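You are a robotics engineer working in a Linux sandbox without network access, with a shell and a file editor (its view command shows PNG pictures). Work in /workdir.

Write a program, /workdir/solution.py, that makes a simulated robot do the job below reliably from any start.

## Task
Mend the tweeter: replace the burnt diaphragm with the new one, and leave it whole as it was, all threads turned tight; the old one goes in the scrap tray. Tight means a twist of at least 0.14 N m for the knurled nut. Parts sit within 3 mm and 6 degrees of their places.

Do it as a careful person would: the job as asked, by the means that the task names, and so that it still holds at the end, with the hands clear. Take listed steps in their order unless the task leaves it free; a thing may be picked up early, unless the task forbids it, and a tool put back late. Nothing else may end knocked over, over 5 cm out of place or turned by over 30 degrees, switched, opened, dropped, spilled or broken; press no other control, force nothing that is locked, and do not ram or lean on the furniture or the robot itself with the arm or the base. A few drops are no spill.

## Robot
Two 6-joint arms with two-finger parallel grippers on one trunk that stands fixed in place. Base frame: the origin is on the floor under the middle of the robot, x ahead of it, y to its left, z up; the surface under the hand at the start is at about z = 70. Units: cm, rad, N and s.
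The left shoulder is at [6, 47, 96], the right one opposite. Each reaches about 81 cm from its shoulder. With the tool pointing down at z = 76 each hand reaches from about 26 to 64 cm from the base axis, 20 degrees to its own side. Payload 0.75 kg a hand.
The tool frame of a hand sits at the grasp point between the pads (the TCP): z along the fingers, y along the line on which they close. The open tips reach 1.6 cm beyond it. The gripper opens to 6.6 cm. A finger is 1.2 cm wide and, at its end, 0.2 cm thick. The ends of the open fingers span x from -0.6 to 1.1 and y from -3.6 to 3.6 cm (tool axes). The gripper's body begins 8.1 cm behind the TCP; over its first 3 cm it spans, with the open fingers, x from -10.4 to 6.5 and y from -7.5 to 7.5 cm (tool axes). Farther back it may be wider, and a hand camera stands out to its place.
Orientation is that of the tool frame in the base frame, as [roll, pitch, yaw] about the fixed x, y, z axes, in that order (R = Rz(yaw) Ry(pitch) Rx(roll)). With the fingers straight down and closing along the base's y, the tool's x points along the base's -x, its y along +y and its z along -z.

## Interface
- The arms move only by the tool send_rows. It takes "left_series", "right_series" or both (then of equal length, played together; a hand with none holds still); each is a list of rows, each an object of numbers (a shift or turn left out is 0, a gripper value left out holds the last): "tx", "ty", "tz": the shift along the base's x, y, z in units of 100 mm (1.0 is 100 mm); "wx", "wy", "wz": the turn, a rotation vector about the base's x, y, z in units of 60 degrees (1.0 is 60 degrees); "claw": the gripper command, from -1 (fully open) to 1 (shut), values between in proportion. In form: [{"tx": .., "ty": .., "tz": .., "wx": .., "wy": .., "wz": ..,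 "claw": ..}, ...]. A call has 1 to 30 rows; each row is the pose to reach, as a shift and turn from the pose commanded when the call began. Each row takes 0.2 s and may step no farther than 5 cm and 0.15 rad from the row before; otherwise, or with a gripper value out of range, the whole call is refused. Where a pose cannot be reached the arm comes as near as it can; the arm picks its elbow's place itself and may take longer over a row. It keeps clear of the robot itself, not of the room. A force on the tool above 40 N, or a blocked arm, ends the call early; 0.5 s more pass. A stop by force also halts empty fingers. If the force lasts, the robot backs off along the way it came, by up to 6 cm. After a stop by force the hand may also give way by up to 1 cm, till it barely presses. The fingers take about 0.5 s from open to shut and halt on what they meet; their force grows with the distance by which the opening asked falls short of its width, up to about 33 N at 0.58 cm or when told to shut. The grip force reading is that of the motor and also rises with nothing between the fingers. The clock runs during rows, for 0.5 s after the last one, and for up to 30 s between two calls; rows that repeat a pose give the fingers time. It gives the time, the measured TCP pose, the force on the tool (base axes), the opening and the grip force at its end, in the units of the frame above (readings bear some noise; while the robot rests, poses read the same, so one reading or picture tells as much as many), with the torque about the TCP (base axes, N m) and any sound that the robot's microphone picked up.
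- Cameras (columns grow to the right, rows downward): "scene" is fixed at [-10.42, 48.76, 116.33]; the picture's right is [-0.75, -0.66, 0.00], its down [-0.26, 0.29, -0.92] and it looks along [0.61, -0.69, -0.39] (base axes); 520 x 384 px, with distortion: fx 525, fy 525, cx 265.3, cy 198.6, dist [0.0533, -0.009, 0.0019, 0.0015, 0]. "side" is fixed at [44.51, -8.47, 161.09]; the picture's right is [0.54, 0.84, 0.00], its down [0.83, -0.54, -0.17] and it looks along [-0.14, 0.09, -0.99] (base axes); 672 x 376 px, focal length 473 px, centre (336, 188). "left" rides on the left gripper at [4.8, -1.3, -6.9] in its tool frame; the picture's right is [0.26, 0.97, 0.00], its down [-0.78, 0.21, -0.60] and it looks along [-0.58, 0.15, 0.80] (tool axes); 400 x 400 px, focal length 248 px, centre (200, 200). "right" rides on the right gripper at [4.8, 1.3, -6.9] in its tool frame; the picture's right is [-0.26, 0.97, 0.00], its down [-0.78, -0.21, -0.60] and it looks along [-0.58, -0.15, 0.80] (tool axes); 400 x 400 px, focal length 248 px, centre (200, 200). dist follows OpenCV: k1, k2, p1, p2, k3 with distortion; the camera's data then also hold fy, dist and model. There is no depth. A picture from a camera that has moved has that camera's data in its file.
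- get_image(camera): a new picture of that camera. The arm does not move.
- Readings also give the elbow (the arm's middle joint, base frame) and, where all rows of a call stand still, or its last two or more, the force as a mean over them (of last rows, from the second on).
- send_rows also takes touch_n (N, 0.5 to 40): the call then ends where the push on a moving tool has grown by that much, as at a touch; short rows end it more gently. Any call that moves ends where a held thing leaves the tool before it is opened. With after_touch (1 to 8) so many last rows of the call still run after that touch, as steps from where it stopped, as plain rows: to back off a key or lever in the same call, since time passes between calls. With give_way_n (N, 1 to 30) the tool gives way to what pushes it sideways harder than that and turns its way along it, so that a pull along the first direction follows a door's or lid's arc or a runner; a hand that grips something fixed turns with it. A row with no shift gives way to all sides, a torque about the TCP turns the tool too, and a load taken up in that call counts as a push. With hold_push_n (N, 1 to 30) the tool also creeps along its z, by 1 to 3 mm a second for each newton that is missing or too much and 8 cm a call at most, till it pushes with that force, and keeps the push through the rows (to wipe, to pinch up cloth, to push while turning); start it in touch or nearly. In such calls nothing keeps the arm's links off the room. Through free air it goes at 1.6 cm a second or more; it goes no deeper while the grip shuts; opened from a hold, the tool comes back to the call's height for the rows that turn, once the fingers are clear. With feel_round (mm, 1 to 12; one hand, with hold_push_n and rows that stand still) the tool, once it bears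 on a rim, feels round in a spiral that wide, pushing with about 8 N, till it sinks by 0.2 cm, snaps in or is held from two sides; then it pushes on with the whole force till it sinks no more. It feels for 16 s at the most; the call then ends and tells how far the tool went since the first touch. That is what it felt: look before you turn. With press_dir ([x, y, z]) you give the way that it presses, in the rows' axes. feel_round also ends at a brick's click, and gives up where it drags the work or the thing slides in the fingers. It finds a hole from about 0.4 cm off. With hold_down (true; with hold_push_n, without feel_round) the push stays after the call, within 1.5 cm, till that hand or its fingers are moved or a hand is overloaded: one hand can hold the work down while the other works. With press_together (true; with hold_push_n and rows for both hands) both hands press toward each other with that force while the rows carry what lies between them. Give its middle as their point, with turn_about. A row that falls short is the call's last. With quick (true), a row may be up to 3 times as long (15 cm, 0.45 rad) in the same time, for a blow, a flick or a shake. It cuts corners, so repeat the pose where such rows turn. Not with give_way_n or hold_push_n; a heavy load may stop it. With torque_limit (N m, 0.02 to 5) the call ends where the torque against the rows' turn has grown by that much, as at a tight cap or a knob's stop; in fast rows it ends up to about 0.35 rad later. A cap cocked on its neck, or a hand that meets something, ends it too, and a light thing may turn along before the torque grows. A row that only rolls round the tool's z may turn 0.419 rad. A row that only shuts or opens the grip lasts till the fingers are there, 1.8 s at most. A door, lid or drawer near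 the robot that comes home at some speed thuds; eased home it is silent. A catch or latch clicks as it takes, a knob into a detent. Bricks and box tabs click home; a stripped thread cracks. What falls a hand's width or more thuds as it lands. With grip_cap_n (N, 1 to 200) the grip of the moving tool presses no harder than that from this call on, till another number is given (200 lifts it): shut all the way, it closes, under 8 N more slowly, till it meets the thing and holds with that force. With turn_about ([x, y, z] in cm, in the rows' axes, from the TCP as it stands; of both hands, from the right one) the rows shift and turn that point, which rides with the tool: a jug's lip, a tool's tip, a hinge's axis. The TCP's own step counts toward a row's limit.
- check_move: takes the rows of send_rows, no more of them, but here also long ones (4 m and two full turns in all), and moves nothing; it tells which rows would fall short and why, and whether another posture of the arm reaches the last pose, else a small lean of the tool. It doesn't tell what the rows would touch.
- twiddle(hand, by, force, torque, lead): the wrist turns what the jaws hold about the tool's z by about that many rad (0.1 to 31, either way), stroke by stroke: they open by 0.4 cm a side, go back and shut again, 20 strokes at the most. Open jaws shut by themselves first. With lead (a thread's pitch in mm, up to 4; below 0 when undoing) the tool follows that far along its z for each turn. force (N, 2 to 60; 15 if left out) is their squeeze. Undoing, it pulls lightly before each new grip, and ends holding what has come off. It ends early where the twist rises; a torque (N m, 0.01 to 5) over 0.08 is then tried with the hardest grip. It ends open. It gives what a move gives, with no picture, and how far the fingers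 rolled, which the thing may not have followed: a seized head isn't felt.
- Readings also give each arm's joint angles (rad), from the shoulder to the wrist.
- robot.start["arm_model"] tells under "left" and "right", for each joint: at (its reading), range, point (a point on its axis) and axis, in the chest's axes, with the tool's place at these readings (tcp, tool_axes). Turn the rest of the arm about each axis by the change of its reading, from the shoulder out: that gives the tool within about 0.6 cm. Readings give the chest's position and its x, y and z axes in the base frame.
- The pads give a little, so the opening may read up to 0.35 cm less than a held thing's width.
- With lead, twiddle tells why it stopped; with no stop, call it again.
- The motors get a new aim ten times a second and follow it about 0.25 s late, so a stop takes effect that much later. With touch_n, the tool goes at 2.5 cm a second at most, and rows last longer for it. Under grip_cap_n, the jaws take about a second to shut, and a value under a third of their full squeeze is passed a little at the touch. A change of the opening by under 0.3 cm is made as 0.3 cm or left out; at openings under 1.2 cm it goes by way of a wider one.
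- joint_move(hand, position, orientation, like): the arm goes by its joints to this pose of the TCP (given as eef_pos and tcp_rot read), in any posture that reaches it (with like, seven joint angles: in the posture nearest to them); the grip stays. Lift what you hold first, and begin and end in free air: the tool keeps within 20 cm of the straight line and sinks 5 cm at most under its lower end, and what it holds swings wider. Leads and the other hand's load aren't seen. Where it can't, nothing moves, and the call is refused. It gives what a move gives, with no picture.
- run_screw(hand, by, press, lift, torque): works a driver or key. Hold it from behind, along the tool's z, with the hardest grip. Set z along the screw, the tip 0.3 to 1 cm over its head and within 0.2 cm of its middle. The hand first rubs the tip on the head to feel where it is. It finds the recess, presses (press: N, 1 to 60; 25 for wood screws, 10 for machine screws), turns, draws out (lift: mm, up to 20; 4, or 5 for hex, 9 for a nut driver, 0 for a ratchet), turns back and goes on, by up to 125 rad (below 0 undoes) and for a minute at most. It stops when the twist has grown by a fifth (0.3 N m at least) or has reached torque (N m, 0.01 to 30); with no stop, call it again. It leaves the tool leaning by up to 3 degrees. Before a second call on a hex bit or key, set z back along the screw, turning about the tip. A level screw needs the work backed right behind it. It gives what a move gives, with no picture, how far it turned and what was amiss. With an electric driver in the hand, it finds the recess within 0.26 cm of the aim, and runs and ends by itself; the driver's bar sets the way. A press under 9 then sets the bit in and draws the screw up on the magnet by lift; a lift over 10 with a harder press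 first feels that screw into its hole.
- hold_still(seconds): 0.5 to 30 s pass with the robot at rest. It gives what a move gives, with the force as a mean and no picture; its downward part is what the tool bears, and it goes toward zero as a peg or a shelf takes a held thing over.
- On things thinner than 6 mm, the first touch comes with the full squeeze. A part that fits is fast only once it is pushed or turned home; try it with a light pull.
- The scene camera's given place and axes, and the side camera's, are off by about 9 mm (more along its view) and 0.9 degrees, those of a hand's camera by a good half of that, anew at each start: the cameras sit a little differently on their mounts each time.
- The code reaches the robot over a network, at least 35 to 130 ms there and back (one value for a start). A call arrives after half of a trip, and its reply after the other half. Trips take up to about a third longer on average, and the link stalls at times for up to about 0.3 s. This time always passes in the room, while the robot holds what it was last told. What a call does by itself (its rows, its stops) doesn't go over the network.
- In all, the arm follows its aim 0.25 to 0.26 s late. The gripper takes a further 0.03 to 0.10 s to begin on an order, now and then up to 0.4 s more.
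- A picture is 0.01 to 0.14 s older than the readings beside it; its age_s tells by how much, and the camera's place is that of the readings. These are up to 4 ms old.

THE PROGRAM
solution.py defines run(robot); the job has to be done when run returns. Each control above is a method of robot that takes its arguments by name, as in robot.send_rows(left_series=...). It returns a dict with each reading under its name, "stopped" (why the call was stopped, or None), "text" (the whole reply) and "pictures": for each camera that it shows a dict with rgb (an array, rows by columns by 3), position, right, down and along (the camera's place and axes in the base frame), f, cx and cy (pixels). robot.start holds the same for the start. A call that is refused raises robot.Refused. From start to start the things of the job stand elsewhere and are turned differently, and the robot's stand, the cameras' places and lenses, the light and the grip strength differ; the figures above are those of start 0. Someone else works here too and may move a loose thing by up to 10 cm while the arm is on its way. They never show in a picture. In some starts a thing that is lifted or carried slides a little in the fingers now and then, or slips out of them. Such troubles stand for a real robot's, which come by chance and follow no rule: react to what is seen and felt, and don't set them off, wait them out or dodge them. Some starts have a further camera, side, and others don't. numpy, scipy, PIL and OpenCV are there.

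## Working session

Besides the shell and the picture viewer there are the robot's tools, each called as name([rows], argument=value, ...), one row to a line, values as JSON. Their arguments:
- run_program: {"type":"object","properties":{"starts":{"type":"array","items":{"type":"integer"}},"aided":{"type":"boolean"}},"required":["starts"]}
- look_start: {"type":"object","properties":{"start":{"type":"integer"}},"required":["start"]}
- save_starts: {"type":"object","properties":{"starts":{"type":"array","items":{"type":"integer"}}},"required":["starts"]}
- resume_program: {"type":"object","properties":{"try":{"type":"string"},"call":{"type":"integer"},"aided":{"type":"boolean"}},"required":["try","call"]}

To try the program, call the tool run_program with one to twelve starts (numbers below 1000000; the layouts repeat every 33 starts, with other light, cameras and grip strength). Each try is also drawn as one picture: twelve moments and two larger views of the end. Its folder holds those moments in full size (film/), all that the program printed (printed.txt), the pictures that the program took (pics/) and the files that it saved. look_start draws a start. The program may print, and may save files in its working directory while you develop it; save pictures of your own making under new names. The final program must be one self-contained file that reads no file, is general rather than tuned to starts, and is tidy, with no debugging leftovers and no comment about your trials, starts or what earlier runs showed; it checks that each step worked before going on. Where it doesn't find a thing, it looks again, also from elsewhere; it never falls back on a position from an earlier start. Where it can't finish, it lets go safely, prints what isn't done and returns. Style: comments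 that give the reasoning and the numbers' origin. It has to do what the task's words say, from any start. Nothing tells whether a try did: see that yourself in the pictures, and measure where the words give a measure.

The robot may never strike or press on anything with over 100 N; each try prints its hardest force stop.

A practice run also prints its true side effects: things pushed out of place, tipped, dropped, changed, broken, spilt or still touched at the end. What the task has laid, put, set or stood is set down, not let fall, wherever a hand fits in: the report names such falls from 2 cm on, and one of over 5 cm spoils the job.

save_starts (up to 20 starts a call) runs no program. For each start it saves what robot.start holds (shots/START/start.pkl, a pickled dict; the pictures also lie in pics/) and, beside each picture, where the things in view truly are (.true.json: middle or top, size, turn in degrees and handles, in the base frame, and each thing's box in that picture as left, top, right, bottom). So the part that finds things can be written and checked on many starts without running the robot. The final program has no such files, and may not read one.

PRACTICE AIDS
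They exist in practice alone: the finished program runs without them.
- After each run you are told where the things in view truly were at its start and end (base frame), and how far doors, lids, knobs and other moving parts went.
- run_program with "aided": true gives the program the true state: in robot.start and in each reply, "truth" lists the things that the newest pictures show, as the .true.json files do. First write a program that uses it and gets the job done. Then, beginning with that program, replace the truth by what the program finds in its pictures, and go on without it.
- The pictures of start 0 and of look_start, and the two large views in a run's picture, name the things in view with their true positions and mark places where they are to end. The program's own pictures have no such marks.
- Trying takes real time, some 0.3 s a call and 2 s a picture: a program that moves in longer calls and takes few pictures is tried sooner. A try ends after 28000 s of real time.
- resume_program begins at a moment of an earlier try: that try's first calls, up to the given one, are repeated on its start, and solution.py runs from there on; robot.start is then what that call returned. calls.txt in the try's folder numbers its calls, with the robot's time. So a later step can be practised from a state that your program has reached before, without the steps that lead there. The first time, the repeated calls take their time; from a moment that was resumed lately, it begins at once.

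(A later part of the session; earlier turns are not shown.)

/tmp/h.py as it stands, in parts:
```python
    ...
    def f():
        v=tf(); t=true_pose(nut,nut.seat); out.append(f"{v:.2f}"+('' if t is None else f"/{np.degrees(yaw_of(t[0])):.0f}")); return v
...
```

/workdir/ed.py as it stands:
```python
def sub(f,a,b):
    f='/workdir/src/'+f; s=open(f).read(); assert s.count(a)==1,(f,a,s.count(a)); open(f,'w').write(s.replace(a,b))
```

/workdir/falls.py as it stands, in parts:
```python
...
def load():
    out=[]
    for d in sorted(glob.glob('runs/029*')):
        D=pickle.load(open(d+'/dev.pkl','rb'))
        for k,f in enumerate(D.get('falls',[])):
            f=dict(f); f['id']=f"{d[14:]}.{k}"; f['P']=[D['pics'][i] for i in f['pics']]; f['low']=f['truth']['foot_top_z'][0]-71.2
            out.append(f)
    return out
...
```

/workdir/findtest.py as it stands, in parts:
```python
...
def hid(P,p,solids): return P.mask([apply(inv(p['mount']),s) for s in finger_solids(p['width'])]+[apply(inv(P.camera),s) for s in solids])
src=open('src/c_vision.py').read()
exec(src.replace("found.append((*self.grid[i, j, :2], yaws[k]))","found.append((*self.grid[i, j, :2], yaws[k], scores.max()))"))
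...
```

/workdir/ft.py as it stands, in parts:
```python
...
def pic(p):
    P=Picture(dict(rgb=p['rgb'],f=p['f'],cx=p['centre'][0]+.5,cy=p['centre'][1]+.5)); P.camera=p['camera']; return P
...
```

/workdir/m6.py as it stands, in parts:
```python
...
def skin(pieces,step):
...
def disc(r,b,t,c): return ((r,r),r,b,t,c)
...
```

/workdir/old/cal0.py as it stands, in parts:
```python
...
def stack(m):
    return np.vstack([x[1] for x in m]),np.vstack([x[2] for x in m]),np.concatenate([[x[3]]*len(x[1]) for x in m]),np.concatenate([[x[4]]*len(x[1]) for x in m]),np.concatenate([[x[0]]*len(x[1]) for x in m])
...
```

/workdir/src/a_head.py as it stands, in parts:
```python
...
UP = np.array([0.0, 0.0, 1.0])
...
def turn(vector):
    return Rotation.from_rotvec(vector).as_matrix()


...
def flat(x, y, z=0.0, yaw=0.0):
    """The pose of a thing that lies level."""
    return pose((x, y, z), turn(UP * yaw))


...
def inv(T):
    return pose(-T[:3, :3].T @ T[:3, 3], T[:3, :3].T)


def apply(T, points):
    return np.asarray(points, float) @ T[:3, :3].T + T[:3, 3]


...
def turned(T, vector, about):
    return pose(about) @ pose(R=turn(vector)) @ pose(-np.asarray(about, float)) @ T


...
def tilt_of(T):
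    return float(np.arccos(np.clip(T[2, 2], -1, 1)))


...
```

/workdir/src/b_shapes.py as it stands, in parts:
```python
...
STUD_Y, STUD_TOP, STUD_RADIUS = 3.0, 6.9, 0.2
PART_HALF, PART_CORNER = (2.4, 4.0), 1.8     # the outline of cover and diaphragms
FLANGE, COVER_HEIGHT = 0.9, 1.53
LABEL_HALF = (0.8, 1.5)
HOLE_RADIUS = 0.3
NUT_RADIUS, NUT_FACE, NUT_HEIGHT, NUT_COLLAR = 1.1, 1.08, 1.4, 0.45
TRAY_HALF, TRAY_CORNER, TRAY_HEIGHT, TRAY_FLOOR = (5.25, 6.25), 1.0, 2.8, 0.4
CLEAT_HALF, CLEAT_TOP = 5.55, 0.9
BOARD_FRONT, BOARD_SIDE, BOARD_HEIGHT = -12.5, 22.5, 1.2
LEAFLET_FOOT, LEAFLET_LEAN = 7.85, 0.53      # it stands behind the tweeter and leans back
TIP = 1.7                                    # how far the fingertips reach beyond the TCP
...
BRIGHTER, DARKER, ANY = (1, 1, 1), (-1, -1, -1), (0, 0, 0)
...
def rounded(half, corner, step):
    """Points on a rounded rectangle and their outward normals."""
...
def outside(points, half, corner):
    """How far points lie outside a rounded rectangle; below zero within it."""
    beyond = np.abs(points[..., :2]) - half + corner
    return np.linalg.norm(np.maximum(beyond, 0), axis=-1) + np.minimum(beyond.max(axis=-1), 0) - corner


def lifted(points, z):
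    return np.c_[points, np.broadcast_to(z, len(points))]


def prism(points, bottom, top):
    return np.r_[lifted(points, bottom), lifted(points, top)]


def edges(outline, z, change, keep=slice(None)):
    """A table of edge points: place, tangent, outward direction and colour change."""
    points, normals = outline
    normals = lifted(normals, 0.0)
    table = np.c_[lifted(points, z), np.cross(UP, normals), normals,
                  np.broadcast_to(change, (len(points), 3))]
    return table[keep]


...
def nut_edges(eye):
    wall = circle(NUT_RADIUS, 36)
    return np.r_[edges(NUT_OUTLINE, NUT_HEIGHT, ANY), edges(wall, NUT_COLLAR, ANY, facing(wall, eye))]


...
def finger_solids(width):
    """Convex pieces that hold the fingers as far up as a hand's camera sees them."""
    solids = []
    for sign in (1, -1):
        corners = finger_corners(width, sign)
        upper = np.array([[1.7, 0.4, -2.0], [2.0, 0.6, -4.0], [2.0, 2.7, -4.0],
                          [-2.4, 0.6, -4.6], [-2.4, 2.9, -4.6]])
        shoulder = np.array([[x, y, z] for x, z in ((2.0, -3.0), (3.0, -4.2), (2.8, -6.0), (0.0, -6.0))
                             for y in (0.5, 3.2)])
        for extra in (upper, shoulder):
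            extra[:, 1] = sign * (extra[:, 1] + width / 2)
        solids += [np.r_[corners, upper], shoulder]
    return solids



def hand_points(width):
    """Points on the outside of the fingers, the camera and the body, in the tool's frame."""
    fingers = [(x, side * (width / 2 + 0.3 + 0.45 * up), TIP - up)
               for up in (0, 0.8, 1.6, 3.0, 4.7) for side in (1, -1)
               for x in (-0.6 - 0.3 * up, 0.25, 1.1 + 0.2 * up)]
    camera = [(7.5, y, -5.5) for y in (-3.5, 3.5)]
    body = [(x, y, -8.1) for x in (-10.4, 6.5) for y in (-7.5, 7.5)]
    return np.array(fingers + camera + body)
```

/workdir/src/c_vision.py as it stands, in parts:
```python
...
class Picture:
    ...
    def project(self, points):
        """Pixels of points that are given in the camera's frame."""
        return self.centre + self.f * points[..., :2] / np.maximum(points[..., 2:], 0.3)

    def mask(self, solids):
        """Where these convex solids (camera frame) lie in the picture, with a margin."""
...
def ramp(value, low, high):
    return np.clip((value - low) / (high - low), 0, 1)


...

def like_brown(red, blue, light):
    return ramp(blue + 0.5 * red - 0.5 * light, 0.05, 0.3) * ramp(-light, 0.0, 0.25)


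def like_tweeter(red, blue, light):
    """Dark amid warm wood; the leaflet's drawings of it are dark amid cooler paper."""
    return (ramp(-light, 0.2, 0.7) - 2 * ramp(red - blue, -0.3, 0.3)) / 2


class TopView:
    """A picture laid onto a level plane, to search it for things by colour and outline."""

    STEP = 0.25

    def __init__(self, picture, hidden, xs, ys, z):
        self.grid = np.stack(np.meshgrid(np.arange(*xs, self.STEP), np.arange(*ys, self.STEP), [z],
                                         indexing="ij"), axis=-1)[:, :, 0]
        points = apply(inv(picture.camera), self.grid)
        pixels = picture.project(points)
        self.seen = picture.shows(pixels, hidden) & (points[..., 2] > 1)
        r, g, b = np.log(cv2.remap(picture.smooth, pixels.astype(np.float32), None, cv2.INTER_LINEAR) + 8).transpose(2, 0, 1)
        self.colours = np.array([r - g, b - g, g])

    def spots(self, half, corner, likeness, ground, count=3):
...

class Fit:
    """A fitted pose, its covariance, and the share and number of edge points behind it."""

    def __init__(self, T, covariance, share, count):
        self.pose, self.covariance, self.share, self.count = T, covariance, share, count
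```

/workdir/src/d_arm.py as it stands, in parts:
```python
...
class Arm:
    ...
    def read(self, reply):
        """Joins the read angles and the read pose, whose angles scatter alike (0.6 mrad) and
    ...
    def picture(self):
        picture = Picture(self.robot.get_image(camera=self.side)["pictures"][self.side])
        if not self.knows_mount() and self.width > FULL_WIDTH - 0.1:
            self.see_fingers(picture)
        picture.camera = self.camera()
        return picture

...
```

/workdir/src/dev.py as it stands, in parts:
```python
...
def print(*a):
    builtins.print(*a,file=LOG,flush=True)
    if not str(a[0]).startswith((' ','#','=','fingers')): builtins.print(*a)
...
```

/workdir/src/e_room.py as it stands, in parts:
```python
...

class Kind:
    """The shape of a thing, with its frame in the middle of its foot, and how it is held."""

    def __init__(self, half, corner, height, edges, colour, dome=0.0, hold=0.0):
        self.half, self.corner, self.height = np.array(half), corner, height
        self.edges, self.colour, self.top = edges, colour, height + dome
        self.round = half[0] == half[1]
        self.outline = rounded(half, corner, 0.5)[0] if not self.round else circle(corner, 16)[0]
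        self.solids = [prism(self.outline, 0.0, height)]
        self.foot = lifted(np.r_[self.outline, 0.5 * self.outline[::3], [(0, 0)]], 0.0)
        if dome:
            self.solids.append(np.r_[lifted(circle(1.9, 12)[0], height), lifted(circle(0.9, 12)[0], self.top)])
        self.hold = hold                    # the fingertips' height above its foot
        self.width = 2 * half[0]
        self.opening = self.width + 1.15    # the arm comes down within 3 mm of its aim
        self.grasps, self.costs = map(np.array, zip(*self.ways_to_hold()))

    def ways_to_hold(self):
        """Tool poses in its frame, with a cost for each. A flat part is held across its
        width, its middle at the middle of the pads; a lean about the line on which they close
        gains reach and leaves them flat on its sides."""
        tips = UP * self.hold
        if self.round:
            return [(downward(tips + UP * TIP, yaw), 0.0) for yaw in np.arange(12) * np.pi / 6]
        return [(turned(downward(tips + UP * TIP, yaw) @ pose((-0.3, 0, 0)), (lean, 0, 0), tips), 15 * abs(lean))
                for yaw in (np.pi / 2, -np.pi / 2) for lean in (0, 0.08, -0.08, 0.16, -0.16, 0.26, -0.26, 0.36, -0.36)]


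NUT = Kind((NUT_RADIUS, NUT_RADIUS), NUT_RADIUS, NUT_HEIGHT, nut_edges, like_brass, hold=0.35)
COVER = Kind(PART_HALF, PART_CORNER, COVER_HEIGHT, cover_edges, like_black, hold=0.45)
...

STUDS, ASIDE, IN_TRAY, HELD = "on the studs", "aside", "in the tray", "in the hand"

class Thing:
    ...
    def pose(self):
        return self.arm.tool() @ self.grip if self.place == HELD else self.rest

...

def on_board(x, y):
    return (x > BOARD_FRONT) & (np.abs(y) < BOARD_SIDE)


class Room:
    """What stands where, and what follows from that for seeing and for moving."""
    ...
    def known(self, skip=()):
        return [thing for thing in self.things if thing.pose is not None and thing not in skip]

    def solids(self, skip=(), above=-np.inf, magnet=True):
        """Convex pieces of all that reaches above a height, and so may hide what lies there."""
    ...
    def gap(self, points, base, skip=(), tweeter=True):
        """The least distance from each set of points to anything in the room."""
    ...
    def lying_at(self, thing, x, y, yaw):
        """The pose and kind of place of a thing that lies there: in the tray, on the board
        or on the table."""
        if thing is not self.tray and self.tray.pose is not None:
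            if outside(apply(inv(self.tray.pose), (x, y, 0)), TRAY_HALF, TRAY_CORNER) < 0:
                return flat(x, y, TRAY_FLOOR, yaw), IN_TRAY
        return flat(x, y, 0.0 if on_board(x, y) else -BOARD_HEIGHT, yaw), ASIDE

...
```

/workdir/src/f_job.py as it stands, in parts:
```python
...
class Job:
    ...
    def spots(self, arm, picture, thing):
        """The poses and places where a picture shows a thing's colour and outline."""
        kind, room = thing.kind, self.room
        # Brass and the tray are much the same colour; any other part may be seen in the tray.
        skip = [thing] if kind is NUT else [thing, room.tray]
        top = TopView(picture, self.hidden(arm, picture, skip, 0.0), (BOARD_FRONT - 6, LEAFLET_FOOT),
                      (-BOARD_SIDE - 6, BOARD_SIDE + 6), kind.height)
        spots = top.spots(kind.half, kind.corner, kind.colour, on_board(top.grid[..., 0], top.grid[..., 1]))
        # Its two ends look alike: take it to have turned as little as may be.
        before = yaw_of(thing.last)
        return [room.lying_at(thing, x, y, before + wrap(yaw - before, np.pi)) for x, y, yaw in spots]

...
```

```bash
cd /workdir; cp -r src old/src_029; cat > /tmp/e1.py <<'E'
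from ed import sub
sub('b_shapes.py',"NUT_RADIUS, NUT_FACE, NUT_HEIGHT, NUT_COLLAR = 1.1, 1.08, 1.4, 0.45\n",
"NUT_RADIUS, NUT_FACE, NUT_HEIGHT = 1.1, 1.08, 1.4\nCOLLAR_RADIUS, COLLAR_HEIGHT = 0.75, 0.45    # under the nut's knurl\n")
sub('b_shapes.py',"edges(wall, NUT_COLLAR, ANY,","edges(wall, COLLAR_HEIGHT, ANY,")
sub('b_shapes.py','''def edges(outline, z, change''','''def skin(pieces, step):
    """A table of the patches that make the surface of some upright pieces, each given as
    (half, corner, bottom, top, colour): place, outward area and the number of the piece."""
    def middles(low, high):
        count = max(1, round((high - low) / step))
        return low + (np.arange(count) + 0.5) * (high - low) / count

    tables = []
    for number, (half, corner, bottom, top, _) in enumerate(pieces):
        rim, normals = rounded(half, corner, step)
        face = np.array([(x, y) for x in middles(-half[0], half[0]) for y in middles(-half[1], half[1])])
        face, levels = face[outside(face, half, corner) < 0], middles(bottom, top)
        wall_area = (4 * sum(half) - (8 - 2 * np.pi) * corner) * (top - bottom) / len(rim) / len(levels)
        face_area = (4 * half[0] * half[1] - (4 - np.pi) * corner ** 2) / len(face)
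        table = np.vstack([np.c_[lifted(rim, z), lifted(normals * wall_area, 0.0)] for z in levels]
                          + [np.c_[lifted(face, z), lifted(0 * face, way * face_area)]
                             for z, way in ((bottom, -1), (top, 1))])
        for other_half, other_corner, low, high, _ in pieces[:number] + pieces[number + 1:]:
            z = table[:, 2] + 0.005 * np.sign(table[:, 5])
            table = table[(z < low) | (z > high) | (outside(table, other_half, other_corner) > 0)]
        tables.append(lifted(table, number))
    return np.vstack(tables)


def edges(outline, z, change''')
sub('b_shapes.py','''    return solids



def hand_points(width):
    """Points on the outside of the fingers, the camera and the body, in the tool's frame."""
    fingers = [(x, side * (width / 2 + 0.3 + 0.45 * up), TIP - up)
               for up in (0, 0.8, 1.6, 3.0, 4.7) for side in (1, -1)
               for x in (-0.6 - 0.3 * up, 0.25, 1.1 + 0.2 * up)]
    camera = [(7.5, y, -5.5) for y in (-3.5, 3.5)]
    body = [(x, y, -8.1) for x in (-10.4, 6.5) for y in (-7.5, 7.5)]
    return np.array(fingers + camera + body)
''','''    return solids


def finger_points(width):
    """Points on the outside of the fingers, in the tool's frame."""
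    return np.array([(x, side * (width / 2 + 0.3 + 0.45 * up), TIP - up)
                     for up in (0, 0.8, 1.6, 3.0, 4.7) for side in (1, -1)
                     for x in (-0.6 - 0.3 * up, 0.25, 1.1 + 0.2 * up)])


def body_points(count):
    """Points on the camera and on the front of the gripper's body, so many along each side."""
    camera = [(7.5, y, -5.5) for y in np.linspace(-3.5, 3.5, count)]
    body = [(x, y, -8.1) for x in np.linspace(-10.4, 6.5, count) for y in np.linspace(-7.5, 7.5, count)]
    return np.array(camera + body)

''')
sub('c_vision.py','''def like_brown(red, blue, light):
    return ramp(blue + 0.5 * red - 0.5 * light, 0.05, 0.3) * ramp(-light, 0.0, 0.25)
''','''def like_brown(red, blue, light):
    return ramp(red + 0.4 * np.maximum(blue, 0) - 0.12 * light, 0.1, 0.17) * ramp(-red, -0.45, -0.3)


def like_grey(red, blue, light):
    return ramp(blue - red, 0.05, 0.2)


def like_white(red, blue, light):
    return like_grey(red, blue, light) * ramp(light, -0.4, -0.1)


def like_hole(red, blue, light):
    """Darker than what is round it. It is small but tells much, so it counts several times."""
    return 3.5 * ramp(cv2.GaussianBlur(light, (0, 0), 5) - light, 0.15, 0.45)
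''')
sub('c_vision.py','''class TopView:''','''def log_colours(rgb):
    r, g, b = np.log(rgb + 8).transpose(2, 0, 1)
    return np.array([r - g, b - g, g])


class TopView:''')
sub('c_vision.py','''        r, g, b = np.log(cv2.remap(picture.smooth, pixels.astype(np.float32), None, cv2.INTER_LINEAR) + 8).transpose(2, 0, 1)
        self.colours = np.array([r - g, b - g, g])
''','''        self.colours = log_colours(cv2.remap(picture.smooth, pixels.astype(np.float32), None, cv2.INTER_LINEAR))
''')
sub('c_vision.py','''class Fit:''','''class Sight:
    """What each pixel of a picture says for (1) or against (-1) each colour of a thing. Where
    known things lie, before it or behind it, a pixel counts for a third."""

    def __init__(self, picture, hidden, known, colours):
        self.picture = picture
        board = TopView(picture, hidden | known, (BOARD_FRONT, LEAFLET_FOOT), (-BOARD_SIDE, BOARD_SIDE), 0.0)
        own = log_colours(picture.smooth)
        wood = np.median(board.colours[:, board.seen] if board.seen.sum() > 200 else own[:, ~hidden], axis=1)
        weight = np.where(hidden, 0, np.where(known, 1 / 3, 1))
        weight[[0, -1]] = weight[:, [0, -1]] = 0
        self.maps = np.array([weight * (2 * like(*(own - wood[:, None, None])) - 1) for like in colours] + [weight])

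    def at(self, layers, points):
        """The maps' values at points of the camera's frame; the last map holds the weights."""
        pixels = np.clip(np.round(self.picture.project(points)), 0, self.picture.size - 1).astype(int)
        return self.maps[layers, pixels[..., 1], pixels[..., 0]]

    def support(self, patches, poses, layer=None):
        """The maps' sum over the pixels that a skin would cover at each of these poses."""
        T = inv(self.picture.camera) @ poses
        R = T[:, :3, :3].swapaxes(1, 2)
        points = patches[:, :3] @ R + T[:, None, :3, 3]
        areas = np.maximum(-(patches[:, 3:6] @ R * points).sum(axis=2), 0) / np.maximum(points[..., 2], 1) ** 3
        return (self.at(patches[:, 6].astype(int) if layer is None else layer, points) * areas).sum(axis=1)


def blobs(sights, size, count):
    """The points over the board and round it where the pictures agree best on a blob of a
    thing's main colour and of this radius."""
    step = 0.4
    grid = np.stack(np.meshgrid(np.arange(BOARD_FRONT - 6, LEAFLET_FOOT, step),
                                np.arange(-BOARD_SIDE - 6, BOARD_SIDE + 6, step),
                                np.arange(0, STUD_TOP, 0.9), indexing="ij"), axis=-1)
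    votes = sum(np.maximum(sight.at(0, apply(inv(sight.picture.camera), grid)), 0) for sight in sights)
    votes = cv2.GaussianBlur(votes, (0, 0), 0.7 * size / step) - cv2.GaussianBlur(votes, (0, 0), 1.5 * size / step)
    found = []
    while len(found) < count:
        found.append(grid[np.unravel_index(votes.argmax(), votes.shape)])
        votes[np.linalg.norm((grid - found[-1])[..., :2], axis=-1) < size + 1] = -np.inf
    return found


def match(sights, kind, near):
    """The pose, turned any way, in which a thing near a point best fits the pictures, and how
    surely it is there: 1 if all its pixels speak for it and all those round it against.
    Many random poses are tried; the best are then changed at random by less and less."""
    random, middle, size = np.random.default_rng(0), UP * kind.height / 2, kind.half[1]

    def support(poses, patches=kind.skin, layer=None):
        return sum(sight.support(patches, poses, layer) for sight in sights)

    def varied(poses, turns, shifts):
        centres = poses[:, :3, :3] @ middle + poses[:, :3, 3] + random.normal(0, shifts, (len(poses), 3))
        poses[:, :3, :3] = turns @ poses[:, :3, :3]
        poses[:, :3, 3] = centres - poses[:, :3, :3] @ middle
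        lowest = (poses[:, 2, :3] @ kind.hull.T).min(axis=1) + poses[:, 2, 3]
        poses[:, 2, 3] += np.maximum(ground(centres) - 0.1 - lowest, 0)
        return poses

    poses = varied(np.tile(pose(near - middle), (2500, 1, 1)), Rotation.random(2500, random).as_matrix(), size / 4)
    scores = np.concatenate([support(part) for part in np.split(poses, 10)])
    over = turned(np.eye(4), (0, np.pi, 0), middle)
    for count, step in zip(np.linspace(24, 4, 26).astype(int), np.geomspace(0.35, 0.015, 26)):
        poses = poses[np.argsort(-scores)[:count]]
        brood = varied(np.repeat(poses, 16, axis=0), turn(random.normal(0, step, (16 * count, 3))), step * size / 2)
        brood[0::16], brood[1::16] = poses, poses @ over
        scores = support(brood).reshape(count, 16)
        poses, scores = brood[16 * np.arange(count) + scores.argmax(axis=1)], scores.max(axis=1)
    best = poses[[scores.argmax()]]
    grown = np.c_[middle + 1.25 * (kind.skin[:, :3] - middle), 1.25 ** 2 * kind.skin[:, 3:6]]
    inner, outer = support(best, layer=-1), support(best, grown, -1)
    within = scores.max() / (inner + 1e-6)
    around = (support(best, grown, 0) - support(best, layer=0)) / (np.abs(outer - inner) + 1e-6)
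    return best[0], min(within[0], -around[0])


class Fit:''')
sub('e_room.py','''def on_board(x, y):
    return (x > BOARD_FRONT) & (np.abs(y) < BOARD_SIDE)


''','')
sub('b_shapes.py','''def lifted(points, z):''','''def ground(points):
    """The height of the board or the table under points."""
    return np.where((points[..., 0] > BOARD_FRONT) & (np.abs(points[..., 1]) < BOARD_SIDE), 0.0, -BOARD_HEIGHT)


def lifted(points, z):''')
sub('e_room.py',"return flat(x, y, 0.0 if on_board(x, y) else -BOARD_HEIGHT, yaw), ASIDE","return flat(x, y, ground(np.array([x, y])), yaw), ASIDE")
sub('f_job.py',"kind.colour, on_board(top.grid[..., 0], top.grid[..., 1]))","kind.colours[0], ground(top.grid) == 0)")
s=open('src/e_room.py').read()
a=s.index("class Kind:"); b=s.index("    def ways_to_hold")
s=s[:a]+'''class Kind:
    """The shape of a thing, with its frame in the middle of its foot, and how it is held.
    It is made of upright pieces as skin() takes them; the first gives its outline and height."""

    def __init__(self, edges, hold, *pieces):
        self.half, self.corner, self.height = np.array(pieces[0][0]), pieces[0][1], pieces[0][3]
        self.edges, self.colours = edges, [piece[4] for piece in pieces]
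        self.round = self.half[0] == self.half[1]
        self.solids = [prism(rounded(half, corner, 0.5)[0], bottom, top) for half, corner, bottom, top, _ in pieces]
        self.hull, self.skin = np.vstack(self.solids), skin(pieces, 0.22 if self.round else 0.5)
        self.top = self.hull[:, 2].max()
        outline = rounded(self.half, self.corner, 0.5)[0]
        self.foot = lifted(np.r_[outline, 0.5 * outline[::3], [(0, 0)]], 0.0)
        self.hold = hold                    # the fingertips' height above its foot
        self.width = 2 * self.half[0]
        self.opening = self.width + 1.15    # the arm comes down within 3 mm of its aim
        self.grasps, self.costs = map(np.array, zip(*self.ways_to_hold()))

'''+s[b:]
a=s.index("NUT = Kind("); b=s.index("STUDS, ASIDE")
s=s[:a]+'''def disc(radius, bottom, top, colour):
    return (radius, radius), radius, bottom, top, colour


DOME = disc(1.9, FLANGE, 0.95, like_grey), disc(1.4, 0.95, 1.4, like_grey), disc(0.7, 1.4, 1.7, like_grey)
NEW = Kind(diaphragm_edges, 0.2, (PART_HALF, PART_CORNER, 0, FLANGE, like_red), *DOME)
BURNT = Kind(diaphragm_edges, 0.2, (PART_HALF, PART_CORNER, 0, FLANGE, like_brown), *DOME)
COVER = Kind(cover_edges, 0.45, (PART_HALF, PART_CORNER, 0, COVER_HEIGHT, like_black),
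             (LABEL_HALF, 0.1, COVER_HEIGHT, COVER_HEIGHT + 0.01, like_white))
NUT = Kind(nut_edges, 0.35, disc(NUT_RADIUS, COLLAR_HEIGHT, NUT_HEIGHT, like_brass),
           disc(COLLAR_RADIUS, 0, COLLAR_HEIGHT, like_brass), disc(HOLE_RADIUS, -0.01, NUT_HEIGHT + 0.01, like_hole))
TRAY = Kind(tray_edges, 0.0, (TRAY_HALF, TRAY_CORNER, 0, TRAY_HEIGHT, like_yellow))

'''+s[b:]
open('src/e_room.py','w').write(s)
E
python3 /tmp/e1.py; cat > m7.py <<'E'
from ft import *
import time
def sights_of(f,ids):
    room=Room()
    for t,(n,pl,T) in zip(room.things,f['P'][-1]['things']): t.rest,t.place=T,pl
    thing=[t for t in room.things if t.name==f['name']][0]; out=[]
    for i in ids:
        p=f['P'][i]; P=pic(p); own=[apply(inv(p['mount']),s) for s in finger_solids(p['width'])]; to=inv(P.camera)
        if thing.kind is NUT: own+=[apply(to@t.pose,t.kind.hull) for t in room.known([thing]) if t.kind in(NUT,TRAY)]
        out.append(Sight(P,P.mask(own),P.mask([apply(to,s) for s in room.solids([thing])]),thing.kind.colours))
    return room,thing,out
def one(f):
    room,thing,S=sights_of(f,range(len(f['P']))); t0=time.time(); kind=thing.kind
    cs=blobs(S,kind.half[1],3); k=int(np.argmin([np.linalg.norm((c-f['centre'])[:2]) for c in cs]))
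    T,q=match(S,kind,cs[k]); c=apply(T,UP*kind.top/2)
    e=c-f['centre']; tl=np.degrees(tilt_of(T)); bad=np.linalg.norm(e[:2])>0.35 or abs(e[2])>0.45 or abs(tl-f['truth']['tilt'])>10
    T2,q2=match(S,kind,cs[0 if k else 1]); c2=apply(T2,UP*kind.top/2)
    if np.linalg.norm(c2-f['centre'])<2 or room.gap(c2[None],np.array([-60,0,0]),[thing])<0.2: q2=0
    return bad or q2>0.3,f"{f['id']:5s}{f['name'][:5]} c{k} off{np.linalg.norm(cs[k]-f['centre']):.1f} e{e} t{tl:.0f}/{f['truth']['tilt']} q{q:.2f} | {q2:.2f}",T,(q,q2,time.time()-t0)
if __name__=='__main__':
    from multiprocessing import Pool
    F=[f for f in pickle.load(open('v/falls.pkl','rb')) if len(f['P'])>=4 and f['id'] not in('11.2','11.3','11.4')]
    with Pool(2) as p: R=p.map(one,F)
    for bad,s,_,_ in R:
        if bad or '-a' in sys.argv: print(s,'BAD'*int(bad))
    Q=np.array([r[3] for r in R if not r[0]]); print(len(R),sum(r[0] for r in R),'bad; q,q2,t pct',np.percentile(Q,[0,10,50,90,100],axis=0).T)
    pickle.dump({f['id']:r[2] for f,r in zip(F,R)},open('v/fit6.pkl','wb'))
E
export OMP_NUM_THREADS=1 OPENBLAS_NUM_THREADS=1; time python3 m7.py
```

```text
11.0 right c0 off0.3 e[-0.01  0.01  0.15] t176/0 q0.79 | -0.83 BAD
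11.5 cover c0 off3.8 e[ 0.02  0.1  -0.14] t62/62 q0.66 | 0.35 BAD
13.1 left  c0 off0.3 e[0.11 0.04 0.11] t171/0 q0.76 | -0.38 BAD
13.2 left  c0 off0.2 e[0.01 0.03 0.09] t174/0 q0.77 | -0.29 BAD
13.5 new d c0 off1.1 e[-0.04  0.04  0.63] t0/0 q0.79 | 0.34 BAD
13.6 new d c0 off1.4 e[-0.03  0.08  0.61] t1/0 q0.79 | 0.00 BAD
15.1 left  c1 off1.1 e[0.01 0.09 0.17] t107/90 q0.55 | -0.51 BAD
15.4 new d c0 off0.9 e[-0.28  0.1   0.65] t8/0 q0.74 | 0.00 BAD
16.0 right c0 off0.8 e[0.12 0.04 0.11] t172/0 q0.82 | -0.38 BAD
16.1 right c0 off0.2 e[ 0.04 -0.02  0.21] t174/0 q0.82 | -0.52 BAD
16.2 right c0 off0.2 e[0.01 0.06 0.26] t172/0 q0.82 | -0.67 BAD
16.4 cover c0 off0.8 e[-0.03 -0.1   0.25] t173/180 q0.93 | 0.31 BAD
16.5 burnt c0 off0.9 e[0.07 0.04 0.33] t13/0 q0.79 | 0.00 BAD
16.6 new d c0 off4.1 e[ 0.12  0.03 -0.08] t62/63 q0.44 | 0.60 BAD
2.0  right c0 off0.3 e[-0.07 -0.01  0.36] t174/0 q0.80 | 0.34 BAD
2.2  left  c0 off0.3 e[-0.14  0.14  0.03] t143/52 q0.86 | -0.02 BAD
2.3  cover c0 off1.2 e[-0.07  0.01  0.26] t16/10 q0.97 | 0.36 BAD
2.4  burnt c0 off3.1 e[ 0.15 -0.02 -0.17] t21/21 q0.88 | 0.34 BAD
2.5  new d c0 off1.1 e[-0.14 -0.    0.6 ] t7/0 q0.83 | 0.00 BAD
2.6  new d c0 off1.1 e[-0.15  0.12  0.67] t8/0 q0.83 | 0.57 BAD
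24.0 right c0 off0.7 e[ 0.05 -0.01  0.21] t175/0 q0.78 | -0.13 BAD
24.1 right c0 off0.8 e[ 0.11 -0.06  0.16] t176/0 q0.69 | -0.64 BAD
24.2 right c0 off0.4 e[ 0.11 -0.09  0.15] t173/0 q0.79 | -0.96 BAD
24.3 left  c0 off0.3 e[0.15 0.06 0.17] t173/0 q0.70 | -0.19 BAD
24.4 left  c0 off0.9 e[0.11 0.01 0.15] t176/0 q0.67 | -0.71 BAD
24.6 burnt c0 off3.9 e[ 0.02  0.25 -0.18] t24/0 q0.71 | 0.00 BAD
3.0  right c1 off0.7 e[ 0.17 -0.06  0.1 ] t171/0 q0.45 | -0.47 BAD
3.2  cover c0 off2.1 e[-0.04  0.06 -0.04] t21/23 q0.96 | 0.44 BAD
3.4  new d c0 off1.2 e[-0.06 -0.01  0.52] t7/0 q0.85 | 0.21 BAD
3.5  new d c0 off1.6 e[-0.09  0.06  0.53] t6/6 q0.86 | 0.00 BAD
4.0  right c0 off0.7 e[0.03 0.04 0.39] t172/0 q0.80 | -0.63 BAD
4.1  right c0 off0.8 e[0.05 0.08 0.38] t172/0 q0.75 | -0.82 BAD
4.2  right c0 off0.3 e[0.03 0.08 0.52] t173/0 q0.81 | -0.61 BAD
4.4  cover c1 off2.6 e[ 0.11  0.01 -0.61] t59/59 q0.79 | 0.17 BAD
6.1  left  c0 off0.7 e[0.13 0.02 0.07] t174/180 q0.61 | 0.62 BAD
6.2  cover c0 off0.7 e[ 0.16  0.01 -0.23] t6/18 q0.87 | 0.44 BAD
6.3  burnt c0 off4.1 e[ 0.07  0.11 -0.18] t13/0 q0.79 | 0.00 BAD
6.4  new d c0 off0.8 e[-0.14 -0.02  0.5 ] t4/0 q0.78 | 0.52 BAD
6.5  new d c0 off2.1 e[-0.19 -0.13  0.47] t11/9 q0.83 | 0.00 BAD
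7.0  right c0 off0.7 e[0.09 0.03 0.14] t175/0 q0.77 | -0.64 BAD
62 40 bad; q,q2,t pct [[ 0.32  0.61  0.85  0.96  0.98]
 [-0.62 -0.6   0.    0.    0.24]
 [ 1.47  1.5   1.89  2.45  3.04]]
real	1m4.217s
user	1m59.323s
sys	0m1.315s
```

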